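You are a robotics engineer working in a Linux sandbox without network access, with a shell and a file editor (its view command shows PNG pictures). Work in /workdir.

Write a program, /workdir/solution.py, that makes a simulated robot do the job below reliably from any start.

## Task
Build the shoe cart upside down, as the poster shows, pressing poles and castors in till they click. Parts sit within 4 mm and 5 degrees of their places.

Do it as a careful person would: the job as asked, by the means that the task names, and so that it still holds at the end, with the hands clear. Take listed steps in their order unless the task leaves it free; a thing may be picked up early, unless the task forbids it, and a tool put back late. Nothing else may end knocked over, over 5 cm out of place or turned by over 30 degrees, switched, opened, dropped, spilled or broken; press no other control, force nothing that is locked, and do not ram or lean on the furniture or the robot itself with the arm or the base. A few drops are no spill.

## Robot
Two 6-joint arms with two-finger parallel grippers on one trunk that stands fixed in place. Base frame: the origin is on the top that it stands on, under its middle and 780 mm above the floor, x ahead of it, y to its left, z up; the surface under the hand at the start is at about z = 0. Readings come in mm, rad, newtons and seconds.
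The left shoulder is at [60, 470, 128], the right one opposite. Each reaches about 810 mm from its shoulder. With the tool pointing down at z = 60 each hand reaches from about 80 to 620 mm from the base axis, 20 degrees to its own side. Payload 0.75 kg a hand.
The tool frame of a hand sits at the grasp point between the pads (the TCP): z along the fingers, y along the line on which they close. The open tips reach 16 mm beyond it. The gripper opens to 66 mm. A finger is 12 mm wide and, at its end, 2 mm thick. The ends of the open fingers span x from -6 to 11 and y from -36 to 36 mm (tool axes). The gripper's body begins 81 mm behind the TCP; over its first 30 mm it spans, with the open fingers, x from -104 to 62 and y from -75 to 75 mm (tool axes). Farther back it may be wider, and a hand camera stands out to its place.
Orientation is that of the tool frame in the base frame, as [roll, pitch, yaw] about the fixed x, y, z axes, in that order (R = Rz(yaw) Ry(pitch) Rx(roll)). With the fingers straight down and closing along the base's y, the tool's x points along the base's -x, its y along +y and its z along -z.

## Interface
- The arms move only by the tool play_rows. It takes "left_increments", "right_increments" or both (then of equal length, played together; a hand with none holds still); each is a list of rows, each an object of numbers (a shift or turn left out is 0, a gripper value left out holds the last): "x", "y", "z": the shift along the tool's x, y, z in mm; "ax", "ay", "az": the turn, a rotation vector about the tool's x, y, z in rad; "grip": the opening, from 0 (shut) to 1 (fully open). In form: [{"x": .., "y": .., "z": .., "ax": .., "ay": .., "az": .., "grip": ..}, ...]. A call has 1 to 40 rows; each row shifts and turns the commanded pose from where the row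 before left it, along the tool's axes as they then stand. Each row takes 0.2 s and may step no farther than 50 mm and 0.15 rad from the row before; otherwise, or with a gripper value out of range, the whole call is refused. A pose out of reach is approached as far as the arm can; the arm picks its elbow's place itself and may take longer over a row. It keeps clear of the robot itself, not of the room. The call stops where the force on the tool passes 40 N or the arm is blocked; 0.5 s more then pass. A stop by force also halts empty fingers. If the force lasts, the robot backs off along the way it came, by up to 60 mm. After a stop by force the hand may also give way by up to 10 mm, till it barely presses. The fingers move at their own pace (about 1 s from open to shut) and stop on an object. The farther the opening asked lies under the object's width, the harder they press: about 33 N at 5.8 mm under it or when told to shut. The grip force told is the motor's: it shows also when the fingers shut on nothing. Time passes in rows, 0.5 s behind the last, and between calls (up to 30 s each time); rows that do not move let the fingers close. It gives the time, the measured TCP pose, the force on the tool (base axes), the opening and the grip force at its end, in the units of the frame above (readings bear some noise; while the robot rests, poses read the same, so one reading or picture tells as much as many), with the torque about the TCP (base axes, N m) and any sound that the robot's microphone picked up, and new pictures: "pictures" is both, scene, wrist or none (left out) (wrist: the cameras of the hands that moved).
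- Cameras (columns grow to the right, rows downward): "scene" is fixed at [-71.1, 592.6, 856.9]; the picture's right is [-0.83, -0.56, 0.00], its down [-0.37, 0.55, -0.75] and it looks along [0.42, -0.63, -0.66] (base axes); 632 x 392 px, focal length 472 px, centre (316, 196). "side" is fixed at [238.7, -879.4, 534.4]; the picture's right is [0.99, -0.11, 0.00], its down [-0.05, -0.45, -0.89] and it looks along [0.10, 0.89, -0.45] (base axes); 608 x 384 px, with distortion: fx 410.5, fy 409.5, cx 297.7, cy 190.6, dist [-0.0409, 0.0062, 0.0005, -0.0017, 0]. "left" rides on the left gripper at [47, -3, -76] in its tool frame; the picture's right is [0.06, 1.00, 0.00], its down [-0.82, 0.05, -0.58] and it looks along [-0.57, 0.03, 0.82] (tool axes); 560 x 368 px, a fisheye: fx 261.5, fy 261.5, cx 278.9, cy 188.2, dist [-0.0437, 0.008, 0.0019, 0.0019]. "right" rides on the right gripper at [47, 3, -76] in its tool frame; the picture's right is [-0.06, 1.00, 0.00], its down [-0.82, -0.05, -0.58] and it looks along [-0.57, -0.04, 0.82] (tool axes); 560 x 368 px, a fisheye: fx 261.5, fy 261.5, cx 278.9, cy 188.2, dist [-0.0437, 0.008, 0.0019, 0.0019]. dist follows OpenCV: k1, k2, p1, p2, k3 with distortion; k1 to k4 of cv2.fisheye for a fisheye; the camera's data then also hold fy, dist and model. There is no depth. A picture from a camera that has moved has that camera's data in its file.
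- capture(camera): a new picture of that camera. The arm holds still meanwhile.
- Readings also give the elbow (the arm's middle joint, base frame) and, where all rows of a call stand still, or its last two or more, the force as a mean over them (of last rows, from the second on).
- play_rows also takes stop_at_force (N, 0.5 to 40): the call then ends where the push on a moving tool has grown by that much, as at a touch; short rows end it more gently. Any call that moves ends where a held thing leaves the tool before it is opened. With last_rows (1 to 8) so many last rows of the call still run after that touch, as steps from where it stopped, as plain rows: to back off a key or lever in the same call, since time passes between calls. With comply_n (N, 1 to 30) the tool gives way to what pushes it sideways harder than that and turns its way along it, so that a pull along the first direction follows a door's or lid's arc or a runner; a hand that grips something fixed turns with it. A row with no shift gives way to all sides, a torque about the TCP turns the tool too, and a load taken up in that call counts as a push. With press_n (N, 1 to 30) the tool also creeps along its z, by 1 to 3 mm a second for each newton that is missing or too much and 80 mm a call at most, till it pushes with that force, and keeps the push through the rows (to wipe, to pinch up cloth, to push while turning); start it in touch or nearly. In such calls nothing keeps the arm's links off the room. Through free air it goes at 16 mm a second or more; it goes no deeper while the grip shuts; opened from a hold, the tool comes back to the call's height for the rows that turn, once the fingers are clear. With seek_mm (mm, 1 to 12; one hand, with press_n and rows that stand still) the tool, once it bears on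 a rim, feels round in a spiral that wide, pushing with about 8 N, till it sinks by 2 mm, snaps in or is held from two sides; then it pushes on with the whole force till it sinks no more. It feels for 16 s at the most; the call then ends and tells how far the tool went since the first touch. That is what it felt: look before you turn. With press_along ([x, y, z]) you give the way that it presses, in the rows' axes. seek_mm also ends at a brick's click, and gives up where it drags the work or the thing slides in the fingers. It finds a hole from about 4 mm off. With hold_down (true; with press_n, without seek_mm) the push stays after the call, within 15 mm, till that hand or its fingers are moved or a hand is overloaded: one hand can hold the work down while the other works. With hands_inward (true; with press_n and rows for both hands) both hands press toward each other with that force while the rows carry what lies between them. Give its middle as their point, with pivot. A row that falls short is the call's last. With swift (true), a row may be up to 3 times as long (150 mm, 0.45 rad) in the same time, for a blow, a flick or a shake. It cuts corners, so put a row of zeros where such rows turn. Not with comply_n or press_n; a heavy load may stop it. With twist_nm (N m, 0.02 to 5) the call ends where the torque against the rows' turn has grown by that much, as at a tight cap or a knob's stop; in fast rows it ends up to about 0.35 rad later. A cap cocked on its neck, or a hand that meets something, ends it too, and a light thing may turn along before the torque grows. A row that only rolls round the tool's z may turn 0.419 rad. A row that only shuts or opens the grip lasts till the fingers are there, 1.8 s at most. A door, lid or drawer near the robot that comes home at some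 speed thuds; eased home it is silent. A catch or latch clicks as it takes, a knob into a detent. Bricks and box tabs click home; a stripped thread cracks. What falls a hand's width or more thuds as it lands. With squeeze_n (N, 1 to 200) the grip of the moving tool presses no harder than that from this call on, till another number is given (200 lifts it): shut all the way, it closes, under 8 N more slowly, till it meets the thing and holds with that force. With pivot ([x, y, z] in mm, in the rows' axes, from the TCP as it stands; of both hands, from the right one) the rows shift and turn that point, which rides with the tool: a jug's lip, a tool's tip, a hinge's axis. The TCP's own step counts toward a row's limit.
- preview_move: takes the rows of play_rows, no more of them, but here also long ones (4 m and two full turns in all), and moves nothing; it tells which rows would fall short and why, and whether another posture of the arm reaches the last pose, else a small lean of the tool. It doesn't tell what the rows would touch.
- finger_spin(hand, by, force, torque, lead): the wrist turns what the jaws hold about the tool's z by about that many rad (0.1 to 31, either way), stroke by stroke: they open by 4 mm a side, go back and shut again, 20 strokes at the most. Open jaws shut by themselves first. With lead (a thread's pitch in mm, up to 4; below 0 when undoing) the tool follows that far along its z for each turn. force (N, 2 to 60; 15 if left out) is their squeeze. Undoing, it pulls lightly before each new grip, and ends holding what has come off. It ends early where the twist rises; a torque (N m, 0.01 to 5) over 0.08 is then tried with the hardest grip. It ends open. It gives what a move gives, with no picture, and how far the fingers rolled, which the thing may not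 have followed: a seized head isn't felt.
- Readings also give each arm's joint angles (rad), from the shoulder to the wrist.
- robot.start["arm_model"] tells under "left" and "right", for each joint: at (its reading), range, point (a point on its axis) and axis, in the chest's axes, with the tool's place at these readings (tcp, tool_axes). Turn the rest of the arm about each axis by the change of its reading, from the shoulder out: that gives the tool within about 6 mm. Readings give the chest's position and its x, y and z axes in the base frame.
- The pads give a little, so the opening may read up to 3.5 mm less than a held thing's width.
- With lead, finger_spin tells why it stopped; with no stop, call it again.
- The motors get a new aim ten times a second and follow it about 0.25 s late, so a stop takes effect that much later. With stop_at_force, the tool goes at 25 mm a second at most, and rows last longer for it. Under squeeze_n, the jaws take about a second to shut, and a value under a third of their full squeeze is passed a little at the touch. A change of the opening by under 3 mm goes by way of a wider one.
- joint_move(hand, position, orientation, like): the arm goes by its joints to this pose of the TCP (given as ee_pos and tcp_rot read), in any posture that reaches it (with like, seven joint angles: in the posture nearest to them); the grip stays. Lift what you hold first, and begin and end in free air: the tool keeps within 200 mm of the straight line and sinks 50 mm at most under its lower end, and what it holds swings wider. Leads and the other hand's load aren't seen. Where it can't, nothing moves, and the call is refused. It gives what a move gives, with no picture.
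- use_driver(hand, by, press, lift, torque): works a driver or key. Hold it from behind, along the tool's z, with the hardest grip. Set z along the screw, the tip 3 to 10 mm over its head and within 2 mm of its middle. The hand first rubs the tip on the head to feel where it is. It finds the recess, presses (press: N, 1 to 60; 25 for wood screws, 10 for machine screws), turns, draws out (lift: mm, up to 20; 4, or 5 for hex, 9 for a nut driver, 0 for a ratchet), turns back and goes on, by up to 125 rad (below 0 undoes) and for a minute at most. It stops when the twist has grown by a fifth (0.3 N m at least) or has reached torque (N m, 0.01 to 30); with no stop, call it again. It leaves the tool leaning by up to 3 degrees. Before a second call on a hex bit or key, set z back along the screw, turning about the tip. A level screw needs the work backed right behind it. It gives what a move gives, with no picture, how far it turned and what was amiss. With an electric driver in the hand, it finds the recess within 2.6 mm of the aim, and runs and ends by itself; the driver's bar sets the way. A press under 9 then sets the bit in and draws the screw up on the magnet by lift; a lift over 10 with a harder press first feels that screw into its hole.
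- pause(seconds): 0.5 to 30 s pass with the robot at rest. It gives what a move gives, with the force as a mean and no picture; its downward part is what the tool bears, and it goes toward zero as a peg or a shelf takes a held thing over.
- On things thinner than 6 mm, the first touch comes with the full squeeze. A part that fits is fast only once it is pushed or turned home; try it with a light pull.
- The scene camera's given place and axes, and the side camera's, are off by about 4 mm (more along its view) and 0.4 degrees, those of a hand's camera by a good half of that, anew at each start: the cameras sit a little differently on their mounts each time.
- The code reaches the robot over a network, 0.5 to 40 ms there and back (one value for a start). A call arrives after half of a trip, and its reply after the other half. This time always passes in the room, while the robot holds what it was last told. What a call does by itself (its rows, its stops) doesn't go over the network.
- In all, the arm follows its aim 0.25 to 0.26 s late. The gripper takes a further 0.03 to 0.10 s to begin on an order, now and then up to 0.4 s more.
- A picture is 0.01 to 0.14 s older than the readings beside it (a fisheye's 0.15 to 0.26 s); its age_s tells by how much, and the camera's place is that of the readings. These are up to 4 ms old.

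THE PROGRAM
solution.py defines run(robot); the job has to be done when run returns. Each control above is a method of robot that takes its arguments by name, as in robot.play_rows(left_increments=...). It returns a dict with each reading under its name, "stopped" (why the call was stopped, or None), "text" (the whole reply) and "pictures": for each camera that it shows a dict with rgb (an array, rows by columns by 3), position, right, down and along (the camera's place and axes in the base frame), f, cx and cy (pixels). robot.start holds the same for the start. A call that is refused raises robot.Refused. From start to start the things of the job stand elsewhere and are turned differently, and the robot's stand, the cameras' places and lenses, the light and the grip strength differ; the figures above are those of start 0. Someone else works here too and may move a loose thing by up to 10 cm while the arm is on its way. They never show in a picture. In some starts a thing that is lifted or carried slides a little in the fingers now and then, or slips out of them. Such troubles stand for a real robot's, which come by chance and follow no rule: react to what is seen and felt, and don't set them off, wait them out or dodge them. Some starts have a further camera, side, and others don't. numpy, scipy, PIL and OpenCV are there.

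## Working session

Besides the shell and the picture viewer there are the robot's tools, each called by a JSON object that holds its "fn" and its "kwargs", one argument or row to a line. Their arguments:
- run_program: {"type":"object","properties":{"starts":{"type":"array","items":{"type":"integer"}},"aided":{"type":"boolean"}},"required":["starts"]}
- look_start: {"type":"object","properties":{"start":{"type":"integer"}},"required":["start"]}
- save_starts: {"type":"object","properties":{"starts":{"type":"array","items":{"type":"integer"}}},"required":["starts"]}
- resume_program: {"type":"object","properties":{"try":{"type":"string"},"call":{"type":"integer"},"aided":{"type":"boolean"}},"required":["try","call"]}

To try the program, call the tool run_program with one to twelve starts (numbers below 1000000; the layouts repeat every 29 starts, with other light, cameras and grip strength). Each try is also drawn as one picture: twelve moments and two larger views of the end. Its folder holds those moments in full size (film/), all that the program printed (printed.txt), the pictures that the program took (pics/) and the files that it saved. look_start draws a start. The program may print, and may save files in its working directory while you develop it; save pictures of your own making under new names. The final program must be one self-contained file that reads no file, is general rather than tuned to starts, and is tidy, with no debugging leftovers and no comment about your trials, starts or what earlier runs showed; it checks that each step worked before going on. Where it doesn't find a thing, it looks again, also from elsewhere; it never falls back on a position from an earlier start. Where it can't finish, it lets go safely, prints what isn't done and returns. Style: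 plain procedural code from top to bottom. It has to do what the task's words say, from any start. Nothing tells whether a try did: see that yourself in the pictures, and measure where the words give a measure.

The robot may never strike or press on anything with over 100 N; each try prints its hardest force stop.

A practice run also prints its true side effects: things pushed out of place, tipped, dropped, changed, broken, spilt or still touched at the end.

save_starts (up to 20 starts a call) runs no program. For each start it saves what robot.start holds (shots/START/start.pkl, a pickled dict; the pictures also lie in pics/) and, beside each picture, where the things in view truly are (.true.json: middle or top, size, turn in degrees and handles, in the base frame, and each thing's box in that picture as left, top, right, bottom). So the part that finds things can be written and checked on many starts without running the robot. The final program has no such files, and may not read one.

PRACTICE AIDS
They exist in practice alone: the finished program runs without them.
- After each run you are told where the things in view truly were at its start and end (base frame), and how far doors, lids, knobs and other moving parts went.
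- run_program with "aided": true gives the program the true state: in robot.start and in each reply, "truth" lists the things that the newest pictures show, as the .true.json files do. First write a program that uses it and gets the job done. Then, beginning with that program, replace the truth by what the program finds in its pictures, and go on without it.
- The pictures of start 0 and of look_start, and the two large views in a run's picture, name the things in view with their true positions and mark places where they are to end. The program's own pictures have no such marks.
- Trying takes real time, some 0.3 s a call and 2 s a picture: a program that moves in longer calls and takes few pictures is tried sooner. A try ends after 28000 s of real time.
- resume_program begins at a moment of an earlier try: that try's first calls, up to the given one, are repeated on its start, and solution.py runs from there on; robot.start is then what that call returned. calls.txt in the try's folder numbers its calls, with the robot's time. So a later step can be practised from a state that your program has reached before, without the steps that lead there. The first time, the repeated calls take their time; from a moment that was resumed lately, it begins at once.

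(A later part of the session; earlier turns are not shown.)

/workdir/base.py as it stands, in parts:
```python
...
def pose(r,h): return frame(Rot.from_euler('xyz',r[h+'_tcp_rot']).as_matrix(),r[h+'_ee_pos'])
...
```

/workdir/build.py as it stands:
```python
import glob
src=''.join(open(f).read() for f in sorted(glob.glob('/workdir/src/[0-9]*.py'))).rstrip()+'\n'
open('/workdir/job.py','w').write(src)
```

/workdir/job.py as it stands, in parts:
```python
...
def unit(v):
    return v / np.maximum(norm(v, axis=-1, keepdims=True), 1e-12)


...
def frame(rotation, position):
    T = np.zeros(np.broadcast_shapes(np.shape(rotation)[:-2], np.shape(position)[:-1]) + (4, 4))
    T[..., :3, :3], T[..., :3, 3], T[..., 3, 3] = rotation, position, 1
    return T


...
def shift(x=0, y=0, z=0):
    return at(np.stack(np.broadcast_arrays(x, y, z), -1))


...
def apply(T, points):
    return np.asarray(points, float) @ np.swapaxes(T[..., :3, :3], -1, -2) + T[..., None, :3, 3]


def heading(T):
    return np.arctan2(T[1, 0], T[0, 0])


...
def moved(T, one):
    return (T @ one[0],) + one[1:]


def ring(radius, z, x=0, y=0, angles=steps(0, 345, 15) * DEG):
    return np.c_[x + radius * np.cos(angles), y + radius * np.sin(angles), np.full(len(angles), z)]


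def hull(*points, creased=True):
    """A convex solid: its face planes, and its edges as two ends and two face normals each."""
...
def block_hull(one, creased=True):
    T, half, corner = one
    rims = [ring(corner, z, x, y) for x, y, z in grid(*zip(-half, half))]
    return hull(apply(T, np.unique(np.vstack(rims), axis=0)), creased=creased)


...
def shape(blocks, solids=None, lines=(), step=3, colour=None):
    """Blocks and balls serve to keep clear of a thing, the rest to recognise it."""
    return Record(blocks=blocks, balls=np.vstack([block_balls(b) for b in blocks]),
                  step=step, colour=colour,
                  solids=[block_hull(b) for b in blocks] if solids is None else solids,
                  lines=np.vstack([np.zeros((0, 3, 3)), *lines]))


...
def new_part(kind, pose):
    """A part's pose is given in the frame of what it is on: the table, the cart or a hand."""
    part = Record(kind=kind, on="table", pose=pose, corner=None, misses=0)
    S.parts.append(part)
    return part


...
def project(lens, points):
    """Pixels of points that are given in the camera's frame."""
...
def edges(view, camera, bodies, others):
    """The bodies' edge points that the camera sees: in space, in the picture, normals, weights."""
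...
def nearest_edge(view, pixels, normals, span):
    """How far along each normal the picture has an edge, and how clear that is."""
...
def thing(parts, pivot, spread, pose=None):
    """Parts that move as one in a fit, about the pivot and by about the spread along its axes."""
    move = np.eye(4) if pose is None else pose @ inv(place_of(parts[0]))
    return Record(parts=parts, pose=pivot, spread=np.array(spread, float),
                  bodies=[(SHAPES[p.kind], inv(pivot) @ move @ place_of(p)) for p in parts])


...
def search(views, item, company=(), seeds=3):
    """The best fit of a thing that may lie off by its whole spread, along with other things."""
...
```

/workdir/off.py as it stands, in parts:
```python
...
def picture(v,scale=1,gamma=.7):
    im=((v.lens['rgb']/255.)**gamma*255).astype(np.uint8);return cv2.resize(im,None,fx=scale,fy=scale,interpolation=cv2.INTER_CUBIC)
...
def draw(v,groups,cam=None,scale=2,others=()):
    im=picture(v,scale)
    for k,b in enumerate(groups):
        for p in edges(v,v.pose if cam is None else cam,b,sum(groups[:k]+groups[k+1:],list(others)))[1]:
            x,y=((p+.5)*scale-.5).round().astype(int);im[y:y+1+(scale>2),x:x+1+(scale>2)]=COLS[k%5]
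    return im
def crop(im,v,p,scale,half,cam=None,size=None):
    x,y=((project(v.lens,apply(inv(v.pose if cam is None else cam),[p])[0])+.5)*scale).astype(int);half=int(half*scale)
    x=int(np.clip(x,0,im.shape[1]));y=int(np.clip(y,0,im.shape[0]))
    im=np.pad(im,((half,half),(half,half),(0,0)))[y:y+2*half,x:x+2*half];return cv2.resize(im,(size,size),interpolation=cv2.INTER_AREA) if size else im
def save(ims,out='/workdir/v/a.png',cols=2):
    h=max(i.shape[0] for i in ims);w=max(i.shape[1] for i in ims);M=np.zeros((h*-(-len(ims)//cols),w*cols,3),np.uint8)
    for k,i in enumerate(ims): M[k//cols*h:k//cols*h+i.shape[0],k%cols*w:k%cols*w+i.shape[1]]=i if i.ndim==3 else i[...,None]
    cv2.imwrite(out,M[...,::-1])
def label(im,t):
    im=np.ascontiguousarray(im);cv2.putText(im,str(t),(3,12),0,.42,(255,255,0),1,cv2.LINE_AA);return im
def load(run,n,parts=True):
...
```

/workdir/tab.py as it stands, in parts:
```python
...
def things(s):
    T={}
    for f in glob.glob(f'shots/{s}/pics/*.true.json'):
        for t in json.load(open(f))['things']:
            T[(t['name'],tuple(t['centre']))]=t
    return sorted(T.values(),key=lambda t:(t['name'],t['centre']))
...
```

View /workdir/v/a.png

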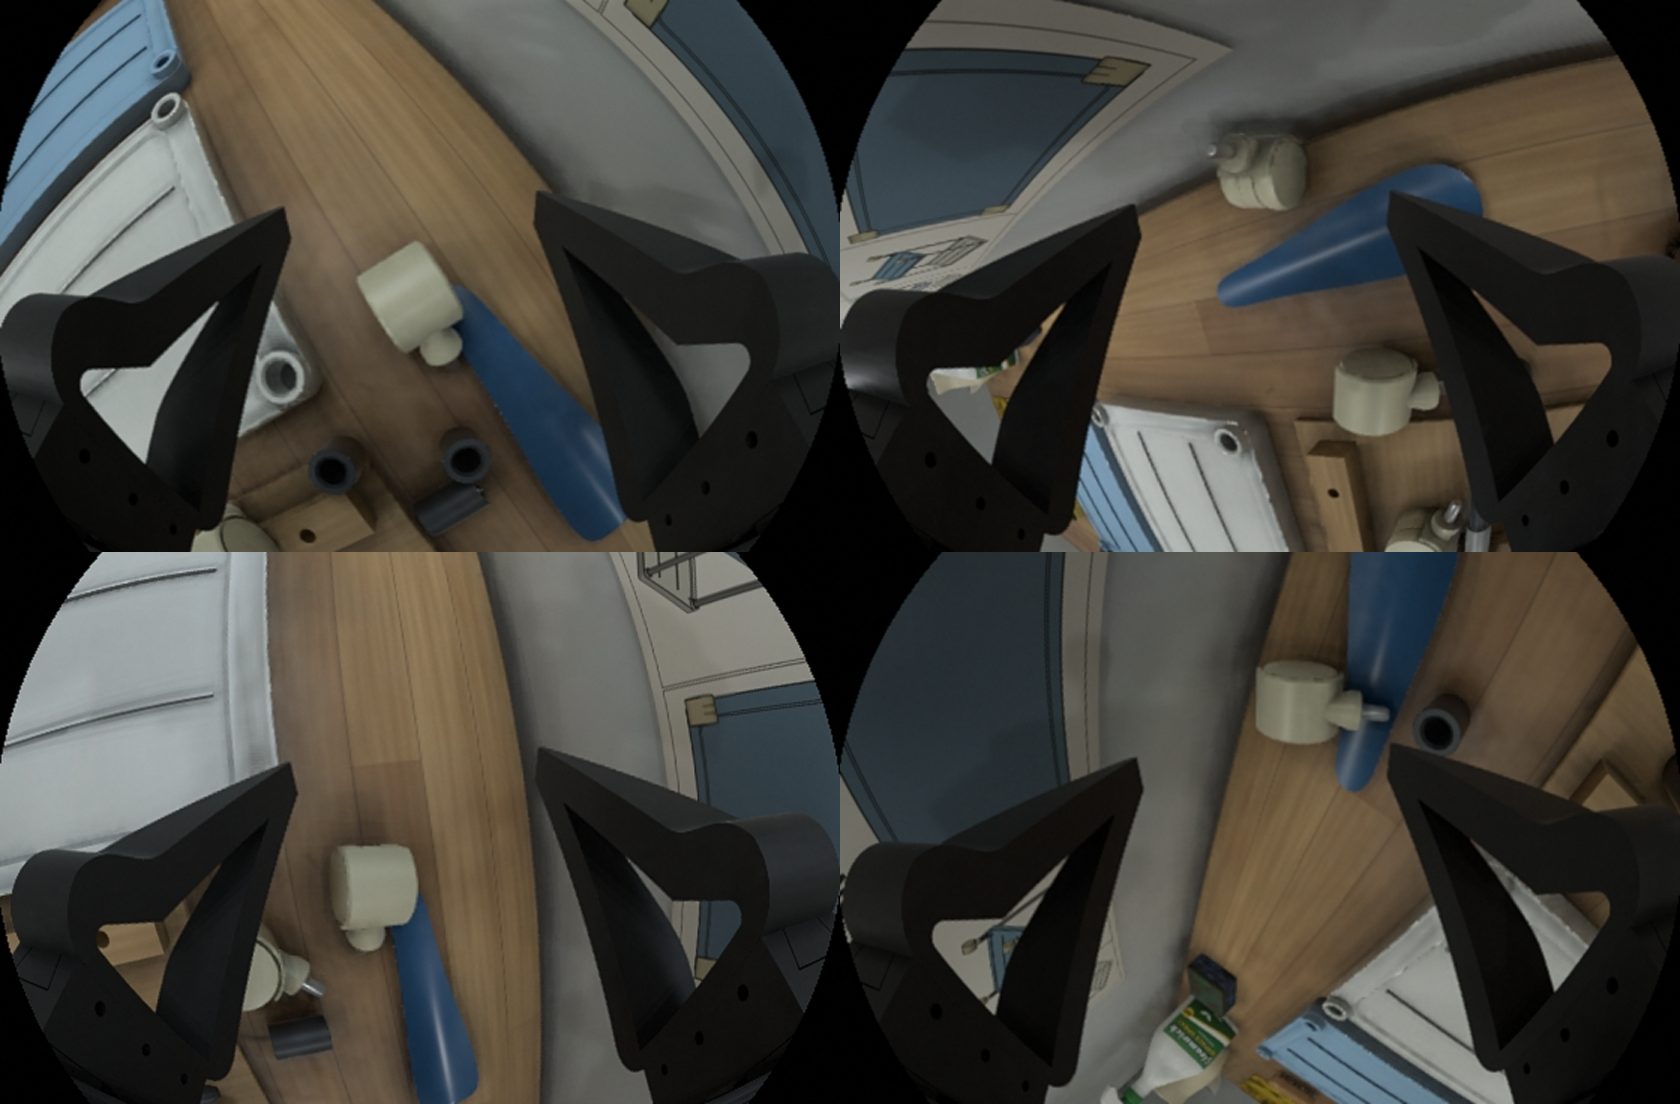

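```bash
cd /workdir; cat > t18.py <<'E'
from off import *
from PIL import Image
print([t for t in tab.things(0) if t['name']=='castor' or 'wheel' in t['name']])
a=np.array(Image.open('start0/pics/000_scene.png').convert('RGB'));print(a.shape)
best=[]
for f in glob.glob('runs/02*/views/*.pkl'):
    d=pickle.load(open(f,'rb'))
    if d['camera'] not in ('left','right'): continue
    P=np.array([[745,y,z] for y in (-120,380) for z in (60,400)])
    l=apply(inv(d['pose']),P);px=project(d['lens'],l)
    if (l[:,2]>0).all() and (px[:,0]>20).all() and (px[:,0]<540).all() and (px[:,1]>0).all() and (px[:,1]<368).all(): best.append((norm(l.mean(0)),f,px))
best.sort(key=lambda b:b[0]);print([b[:2] for b in best[:6]])
ims=[cv2.resize(a,None,fx=1.6,fy=1.6,interpolation=cv2.INTER_CUBIC)]
def rect(d):
    Y,Z=np.meshgrid(np.linspace(450,-250,1000),np.linspace(440,0,628));P=np.dstack([0*Y+748,Y,Z])
    px=project(d['lens'],apply(inv(d['pose']),P)).astype(np.float32);im=cv2.remap(d['lens']['rgb'],px,None,cv2.INTER_CUBIC);return ((im/255)**.6*255).astype(np.uint8)
for f in ['runs/022_start17/views/003.pkl','runs/022_start25/views/035.pkl','runs/022_start6/views/037.pkl']: ims.append(rect(pickle.load(open(f,'rb'))))
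save(ims)
E
python t18.py
```

```text
[{'name': 'castor', 'centre': [189.0, -200.0, 21.0], 'size': [35.0, 46.0, 47.0], 'yaw': 178.0, 'tilt': 86, 'foot_top_z': [-3.0, 45.0], 'box': [8, 46, 24, 73]}, {'name': 'castor', 'centre': [269.0, -173.0, 35.0], 'size': [35.0, 46.0, 47.0], 'yaw': -90.0, 'tilt': 4, 'foot_top_z': [10.0, 61.0], 'box': [1, 73, 25, 104]}, {'name': 'castor', 'centre': [442.0, -174.0, 33.0], 'size': [35.0, 46.0, 47.0], 'yaw': 19.0, 'tilt': 45, 'foot_top_z': [1.0, 66.0], 'box': [22, 144, 38, 163]}, {'name': 'castor', 'centre': [591.0, -206.0, 8.0], 'size': [35.0, 46.0, 47.0], 'yaw': 172.0, 'tilt': 52, 'foot_top_z': [-24.0, 40.0]}]
(392, 632, 3)
[(np.float64(563.0875377524582), 'runs/022_start25/views/014.pkl'), (np.float64(588.0963107565365), 'runs/022_start12/views/013.pkl'), (np.float64(591.0344374802378), 'runs/022_start9/views/013.pkl'), (np.float64(615.1877677714823), 'runs/022_start6/views/012.pkl'), (np.float64(671.6746220585388), 'runs/022_start6/views/007.pkl'), (np.float64(678.0692727893803), 'runs/022_start12/views/007.pkl')]
```

View /workdir/v/a.png

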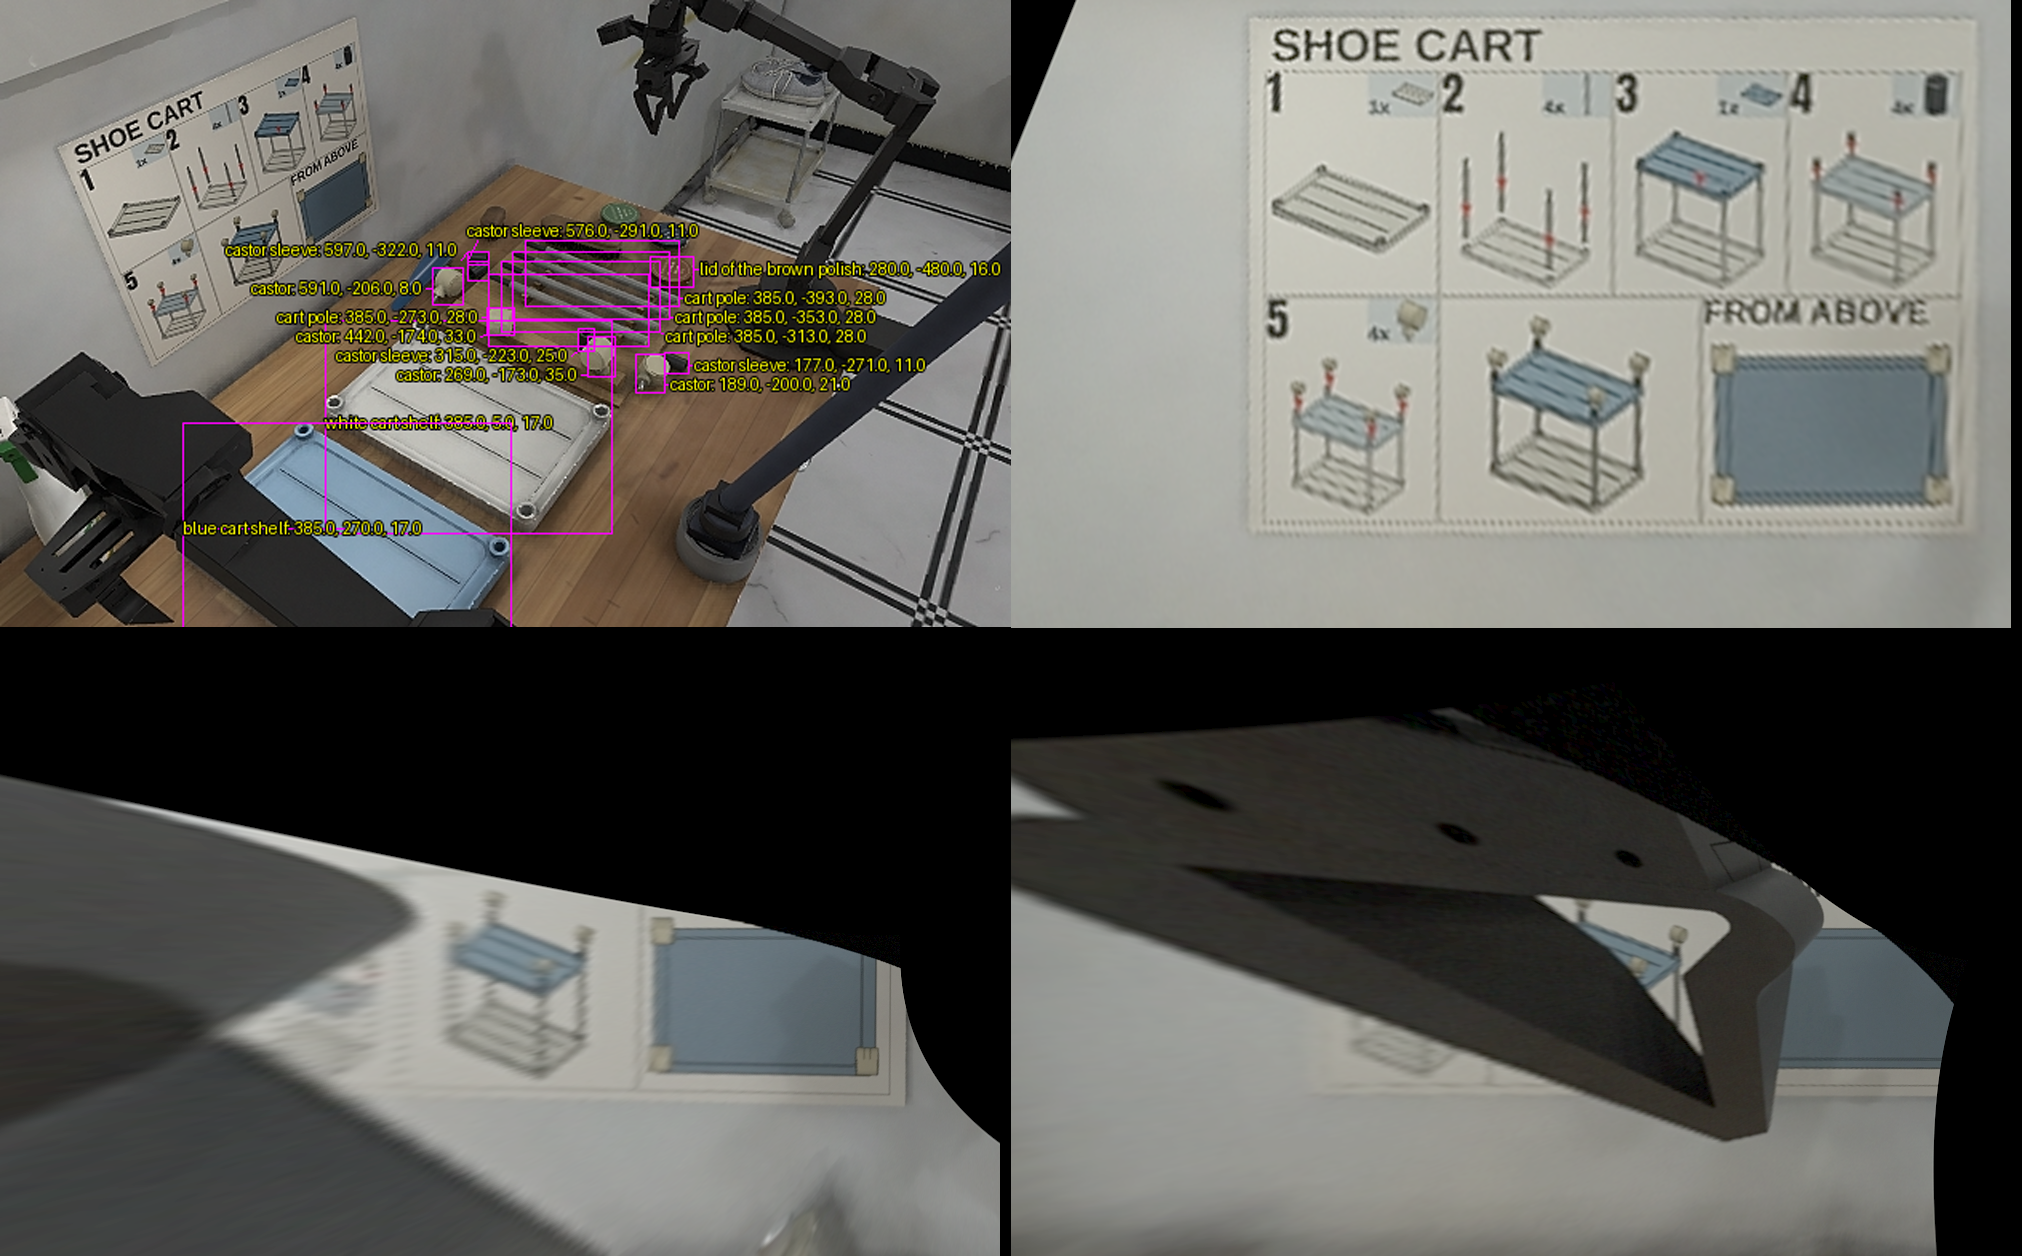

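```bash
cd /workdir
cat > data.py <<'E'
"""dev: close-ups and surveys of run 022 with truths"""
from off import *
import re
RUNS=['022_start%d'%s for s in (4,12,25,6,9,17)]
def index(run):
    L=open(f'runs/{run}/out.txt').read().split('\n');survey=[int(l.split()[-1]) for l in L if ' survey ' in l and 'None' not in l];close={}
    for l in L:
        m=re.search(r'close (castor sleeve|castor) \[(.*?)\] (\d+)',l)
        if m: close.setdefault((m[1].split()[-1],tuple(float(x) for x in m[2].split())),[]).append(int(m[3]))
    T={}
    for f in glob.glob(f'runs/{run}/views/*.pkl'):
        for t in pickle.load(open(f,'rb'))['truth'] or []: T[(t['name'],tuple(t['centre']))]=t
    return survey,close,list(T.values())
E
cat > t18.py <<'E'
from data import *
ims=[]
for run in RUNS:
    survey,close,T=index(run)
    if run==RUNS[0]: print([t for t in T if 'wheel' in t['name']][:2])
    for (kind,p),ns in close.items():
        if kind=='castor':
            for n in ns:
                v=load(run,n);c=min([t['centre'] for t in T if 'wheel' in t['name']],key=lambda c:norm(np.subtract(c,p)));c=np.add(c,p)/2
                d=norm(v.pose[:3,3]-c);ims.append(label(crop(picture(v,3),v,c,3,261*55/d,None,240),f'{run[9:]} {n}'))
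save(ims,cols=8)
E
python t18.py
```

```text
[{'name': 'third cart wheel pair', 'centre': [499.0, -133.0, 31.0], 'moves': 'turns', 'axis': [0.02, -1.0, 0.0], 'pivot': [499.0, -133.0, 31.0], 'now': -0.5, 'shut_open': [0.0, 360.0]}, {'name': 'first cart wheel pair', 'centre': [145.0, -102.0, 23.0], 'moves': 'turns', 'axis': [-0.16, 0.99, 0.0], 'pivot': [145.0, -102.0, 23.0], 'now': 7.9, 'shut_open': [0.0, 360.0]}]
```

View /workdir/v/a.png

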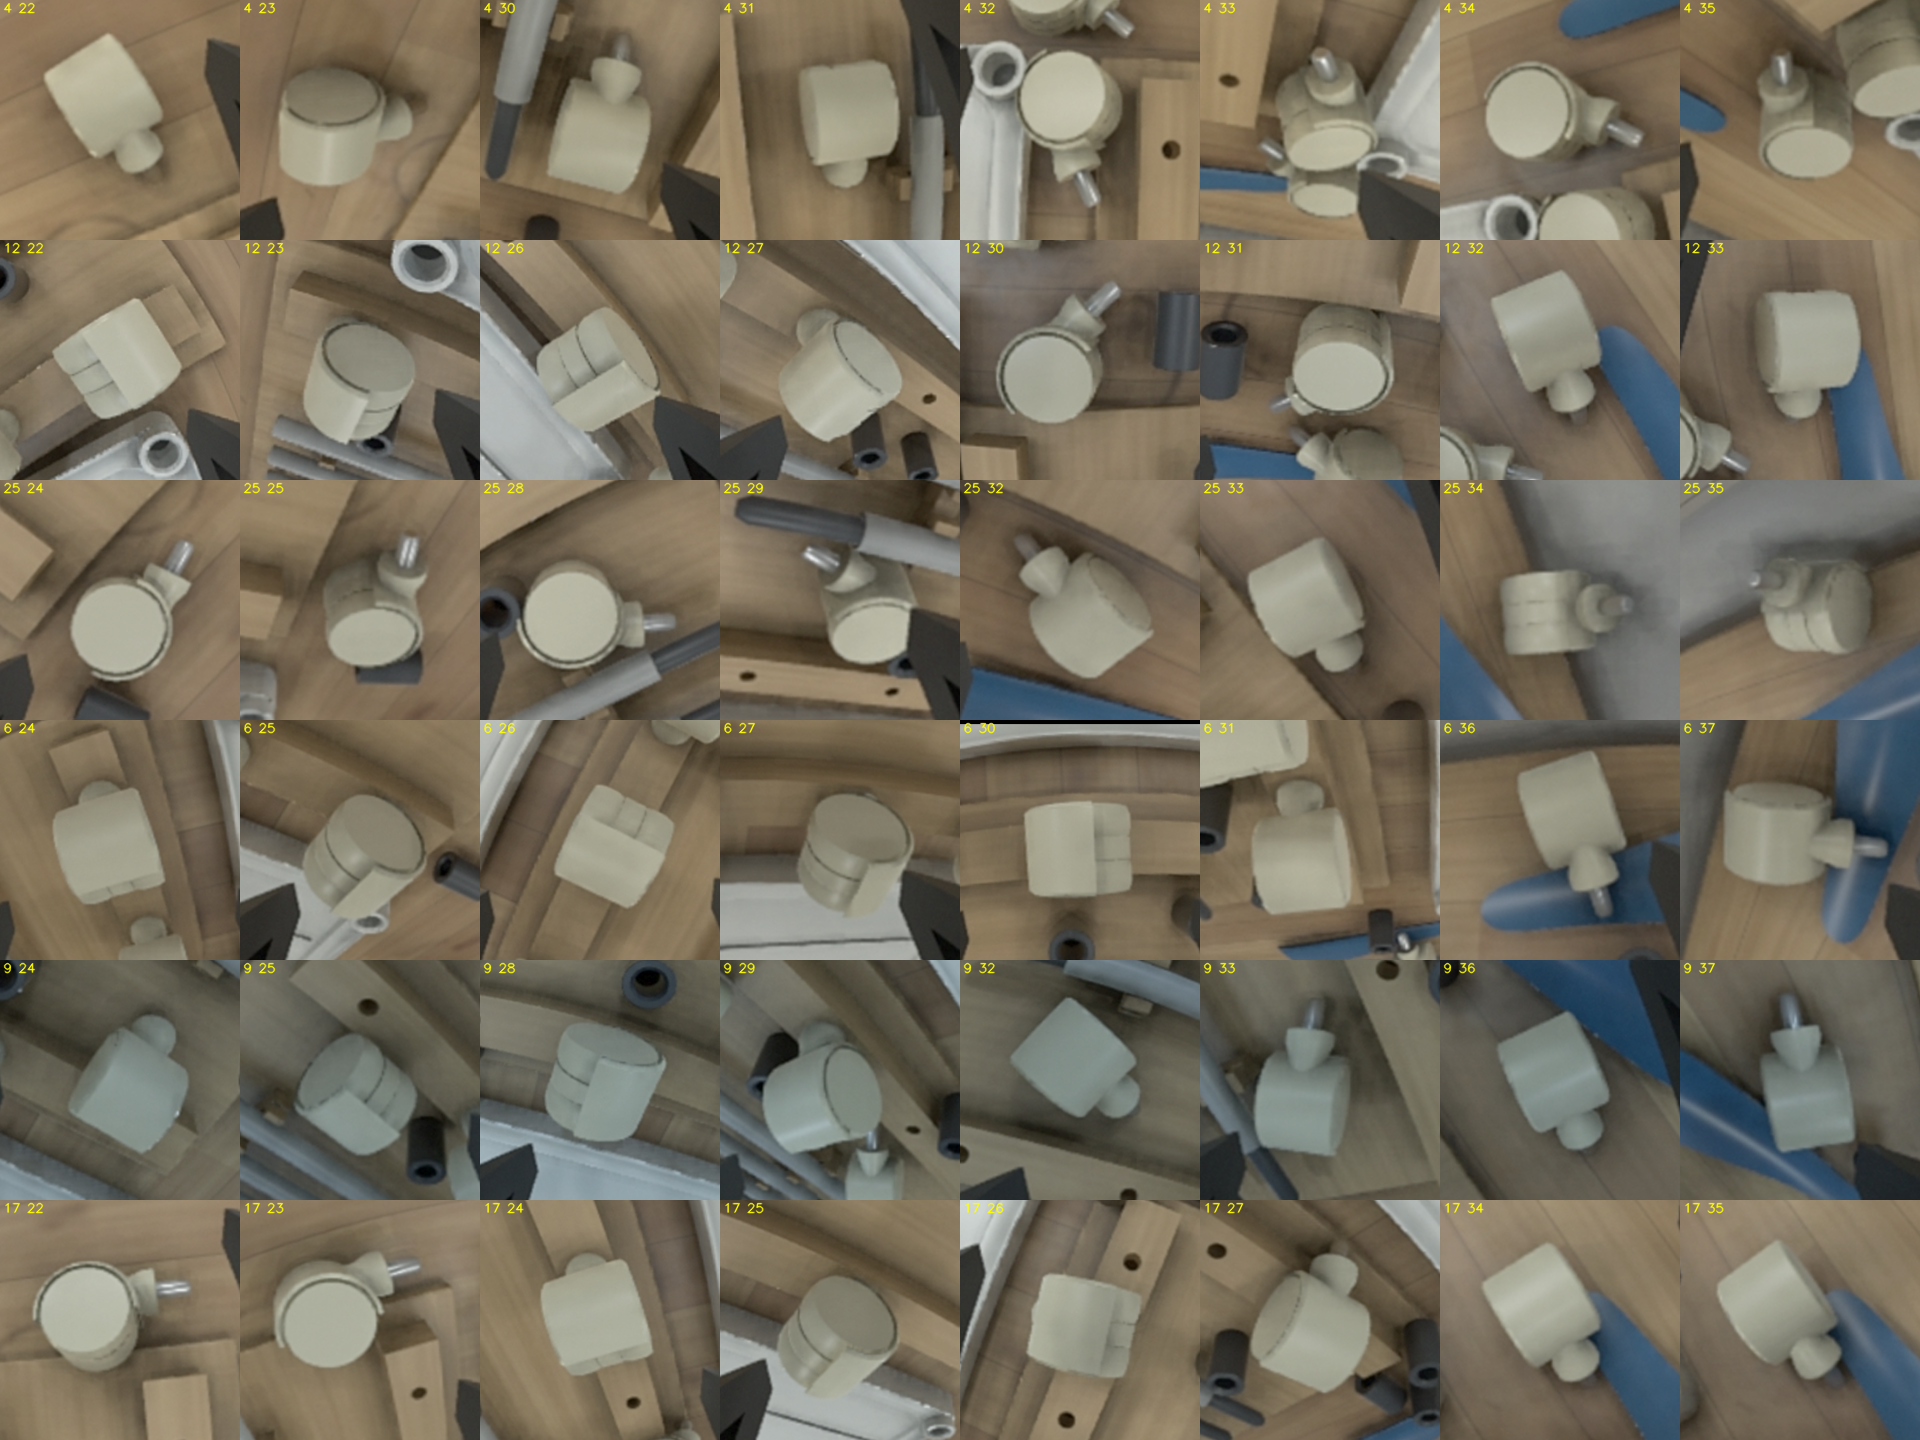

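```bash
cd /workdir; cat > t19.py <<'E'
from data import *
P=dict(rw=20.5,hw=17.3,rh=23,hh=17.3,a0=82,a1=280,r0=10.5,r1=8,z0=15,z1=33,rs=4,zs=0,ox=12)
def make(P):
    p=Record(**P);A=shift(p.ox,0,47)@rx(90*DEG)
    arc=np.linspace(p.a0,p.a1,19)*DEG
    hood=hull(*[apply(A,ring(p.rh,z,angles=arc)) for z in (-p.hh,p.hh)],creased=False)
    solids=[block_hull(moved(A,rod(p.rw,(-p.hw,p.hw)))),hood,hull(ring(p.r0,p.z0),ring(p.r1,p.z1)),block_hull(rod(p.rs,(p.zs,p.z0)))]
    return shape([rod(4,(0,10))],solids,step=2.5,colour=CREAM)
items=[]
for run in RUNS:
    survey,close,T=index(run)
    for (kind,p),ns in close.items():
        if kind!='castor': continue
        w=min([t for t in T if 'wheel' in t['name']],key=lambda t:norm(np.subtract(t['centre'],p)))
        y=unit(np.array(w['axis']));z=np.subtract(w['centre'],p);z=unit(z-y*(y@z))
        vs=[load(run,n) for n in ns];S.parts=[];part=new_part('castor',np.eye(4));SHAPES['castor']=make(P);fs=[]
        for s in (1,-1):
            pose=frame(np.array([np.cross(s*y,z),s*y,z]).T,w['centre'])@shift(-12,0,-47)
            it=thing([part],pose@shift(12,0,47),np.repeat([3,.03],3),pose)
            fs.append(fit(vs,[it],(12,9,6,4,3,2,2)))
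        f=max(fs,key=lambda f:f.scores[0]);print(run,p,[round(g.scores[0],2) for g in fs],(f.places[0]@shift(12,0,47))[:3,3]-w['centre'])
        for v,c in zip(vs,f.cameras): v.pose0=v.pose;v.pose=c;v.arms=[]
        items.append(Record(vs=vs,pose=f.places[0],run=run,ns=ns,truth=w,c=p))
def score(form):
    tot=0;n=0
    for it in items:
        for v in it.vs:
            pts,px,nm,w=edges(v,v.pose,[(form,it.pose)],[]);o,c=nearest_edge(v,px,nm,2.5);tot+=w@(c*np.exp(-o**2/1.2));n+=w.sum()
    return tot-.35*n,tot/n
for rnd in range(3):
    for k in P:
        d=(8 if k[0]=='a' else 2 if k[0]=='z' or k=='r1' else .8)/(1+rnd)
        c=[(score(make({**P,k:P[k]+j*d}))[0],j) for j in (-2,-1,0,1,2)];P[k]+=max(c)[1]*d
    SHAPES['castor']=make(P)
    for it in items:
        S.parts=[];part=new_part('castor',it.pose);f=fit(it.vs,[thing([part],it.pose@shift(12,0,47),np.repeat([3,.1],3))],(4,3,2,2));it.pose=f.places[0];it.score=f.scores[0]
        for v,c in zip(it.vs,f.cameras): v.pose=c
    print({k:round(v,1) for k,v in P.items()},score(make(P)),flush=True)
ims=[]
for it in items:
    for v in it.vs:
        c=(it.pose@shift(6,0,36))[:3,3];ims.append(label(crop(draw(v,[[(SHAPES['castor'],it.pose)]],None,4),v,c,4,261*48/norm(v.pose[:3,3]-c),None,240),f'{it.run[9:]} {v.n} {it.score:.2f}'))
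save(ims,cols=8)
pickle.dump([(it.run,it.ns,it.pose) for it in items],open('castors.pkl','wb'))
E
time timeout 550 python t19.py
```

```text
022_start4 (164.0, -99.0, 8.0) [np.float64(0.47), np.float64(0.56)] [-2.68 -1.22 -2.15]
022_start4 (480.0, -133.0, 16.0) [np.float64(0.38), np.float64(0.49)] [-2.15 -0.37 -2.21]
022_start4 (512.0, -39.0, 26.0) [np.float64(0.3), np.float64(0.54)] [ 0.48 -1.15 -6.52]
022_start4 (576.0, -30.0, 18.0) [np.float64(0.34), np.float64(0.47)] [-2.05  1.04 -3.78]
022_start12 (216.0, -152.0, 35.0) [np.float64(0.55), np.float64(0.56)] [ 1.41 -3.05 -1.19]
022_start12 (301.0, -147.0, 35.0) [np.float64(0.48), np.float64(0.54)] [ 0.98 -1.1  -2.66]
022_start12 (544.0, -182.0, 18.0) [np.float64(0.33), np.float64(0.49)] [ 1.73  1.15 -2.49]
022_start12 (602.0, -154.0, 8.0) [np.float64(0.52), np.float64(0.58)] [-0.11  2.66 -1.58]
022_start25 (188.0, -152.0, 18.0) [np.float64(0.3), np.float64(0.59)] [-3.43 -1.37 -2.76]
022_start25 (490.0, -190.0, 26.0) [np.float64(0.34), np.float64(0.53)] [-3.08 -1.46 -1.34]
022_start25 (586.0, -181.0, 8.0) [np.float64(0.53), np.float64(0.55)] [-1.68 -1.89 -1.7 ]
022_start25 (724.0, -127.0, 44.0) [np.float64(0.36), np.float64(0.47)] [-2.18 -1.86 -0.54]
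022_start6 (269.0, -173.0, 35.0) [np.float64(0.46), np.float64(0.57)] [-2.05 -1.38 -1.61]
022_start6 (354.0, -173.0, 35.0) [np.float64(0.35), np.float64(0.47)] [-1.34  0.01 -2.03]
022_start6 (439.0, -173.0, 35.0) [np.float64(0.58), np.float64(0.56)] [-2.15 -3.88 -1.18]
022_start6 (673.0, -128.0, 11.0) [np.float64(0.34), np.float64(0.35)] [ 0.96 -1.19 -1.05]
022_start9 (277.0, -207.0, 26.0) [np.float64(0.49), np.float64(0.55)] [-1.6  -3.63 -3.03]
022_start9 (354.0, -173.0, 35.0) [np.float64(0.49), np.float64(0.53)] [-0.5  -4.65 -2.91]
022_start9 (458.0, -223.0, 16.0) [np.float64(0.52), np.float64(0.58)] [-0.86 -5.08 -2.92]
022_start9 (620.0, -223.0, 8.0) [np.float64(0.57), np.float64(0.63)] [-1.87 -1.96 -2.77]
022_start17 (146.0, -134.0, 23.0) [np.float64(0.34), np.float64(0.41)] [-0.27 -1.37 -4.19]
022_start17 (304.0, -123.0, 35.0) [np.float64(0.32), np.float64(0.57)] [-2.25  1.15 -2.56]
022_start17 (425.0, -109.0, 28.0) [np.float64(0.54), np.float64(0.58)] [-1.49 -1.21 -3.21]
022_start17 (576.0, -64.0, 8.0) [np.float64(0.52), np.float64(0.61)] [-2.8   1.03 -1.66]
{'rw': 20.5, 'hw': 17.3, 'rh': 23.0, 'hh': 17.3, 'a0': 82.0, 'a1': 272.0, 'r0': 10.5, 'r1': 8.0, 'z0': 15.0, 'z1': 37.0, 'rs': 4.0, 'zs': 0.0, 'ox': 12.0} (np.float64(832.833278415384), np.float64(0.5215153388198499))
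{'rw': 20.5, 'hw': 17.3, 'rh': 23.0, 'hh': 17.3, 'a0': 82.0, 'a1': 276.0, 'r0': 10.5, 'r1': 8.0, 'z0': 15.0, 'z1': 39.0, 'rs': 4.0, 'zs': 0.0, 'ox': 12.0} (np.float64(861.8832892391515), np.float64(0.5278701010628545))
{'rw': 20.5, 'hw': 17.6, 'rh': 23.0, 'hh': 17.3, 'a0': 82.0, 'a1': 276.0, 'r0': 10.5, 'r1': 8.0, 'z0': 15.0, 'z1': 39.0, 'rs': 4.0, 'zs': -0.7, 'ox': 12.0} (np.float64(934.2407008837272), np.float64(0.5379788189523825))
real	0m15.827s
user	0m15.478s
sys	0m0.384s
```

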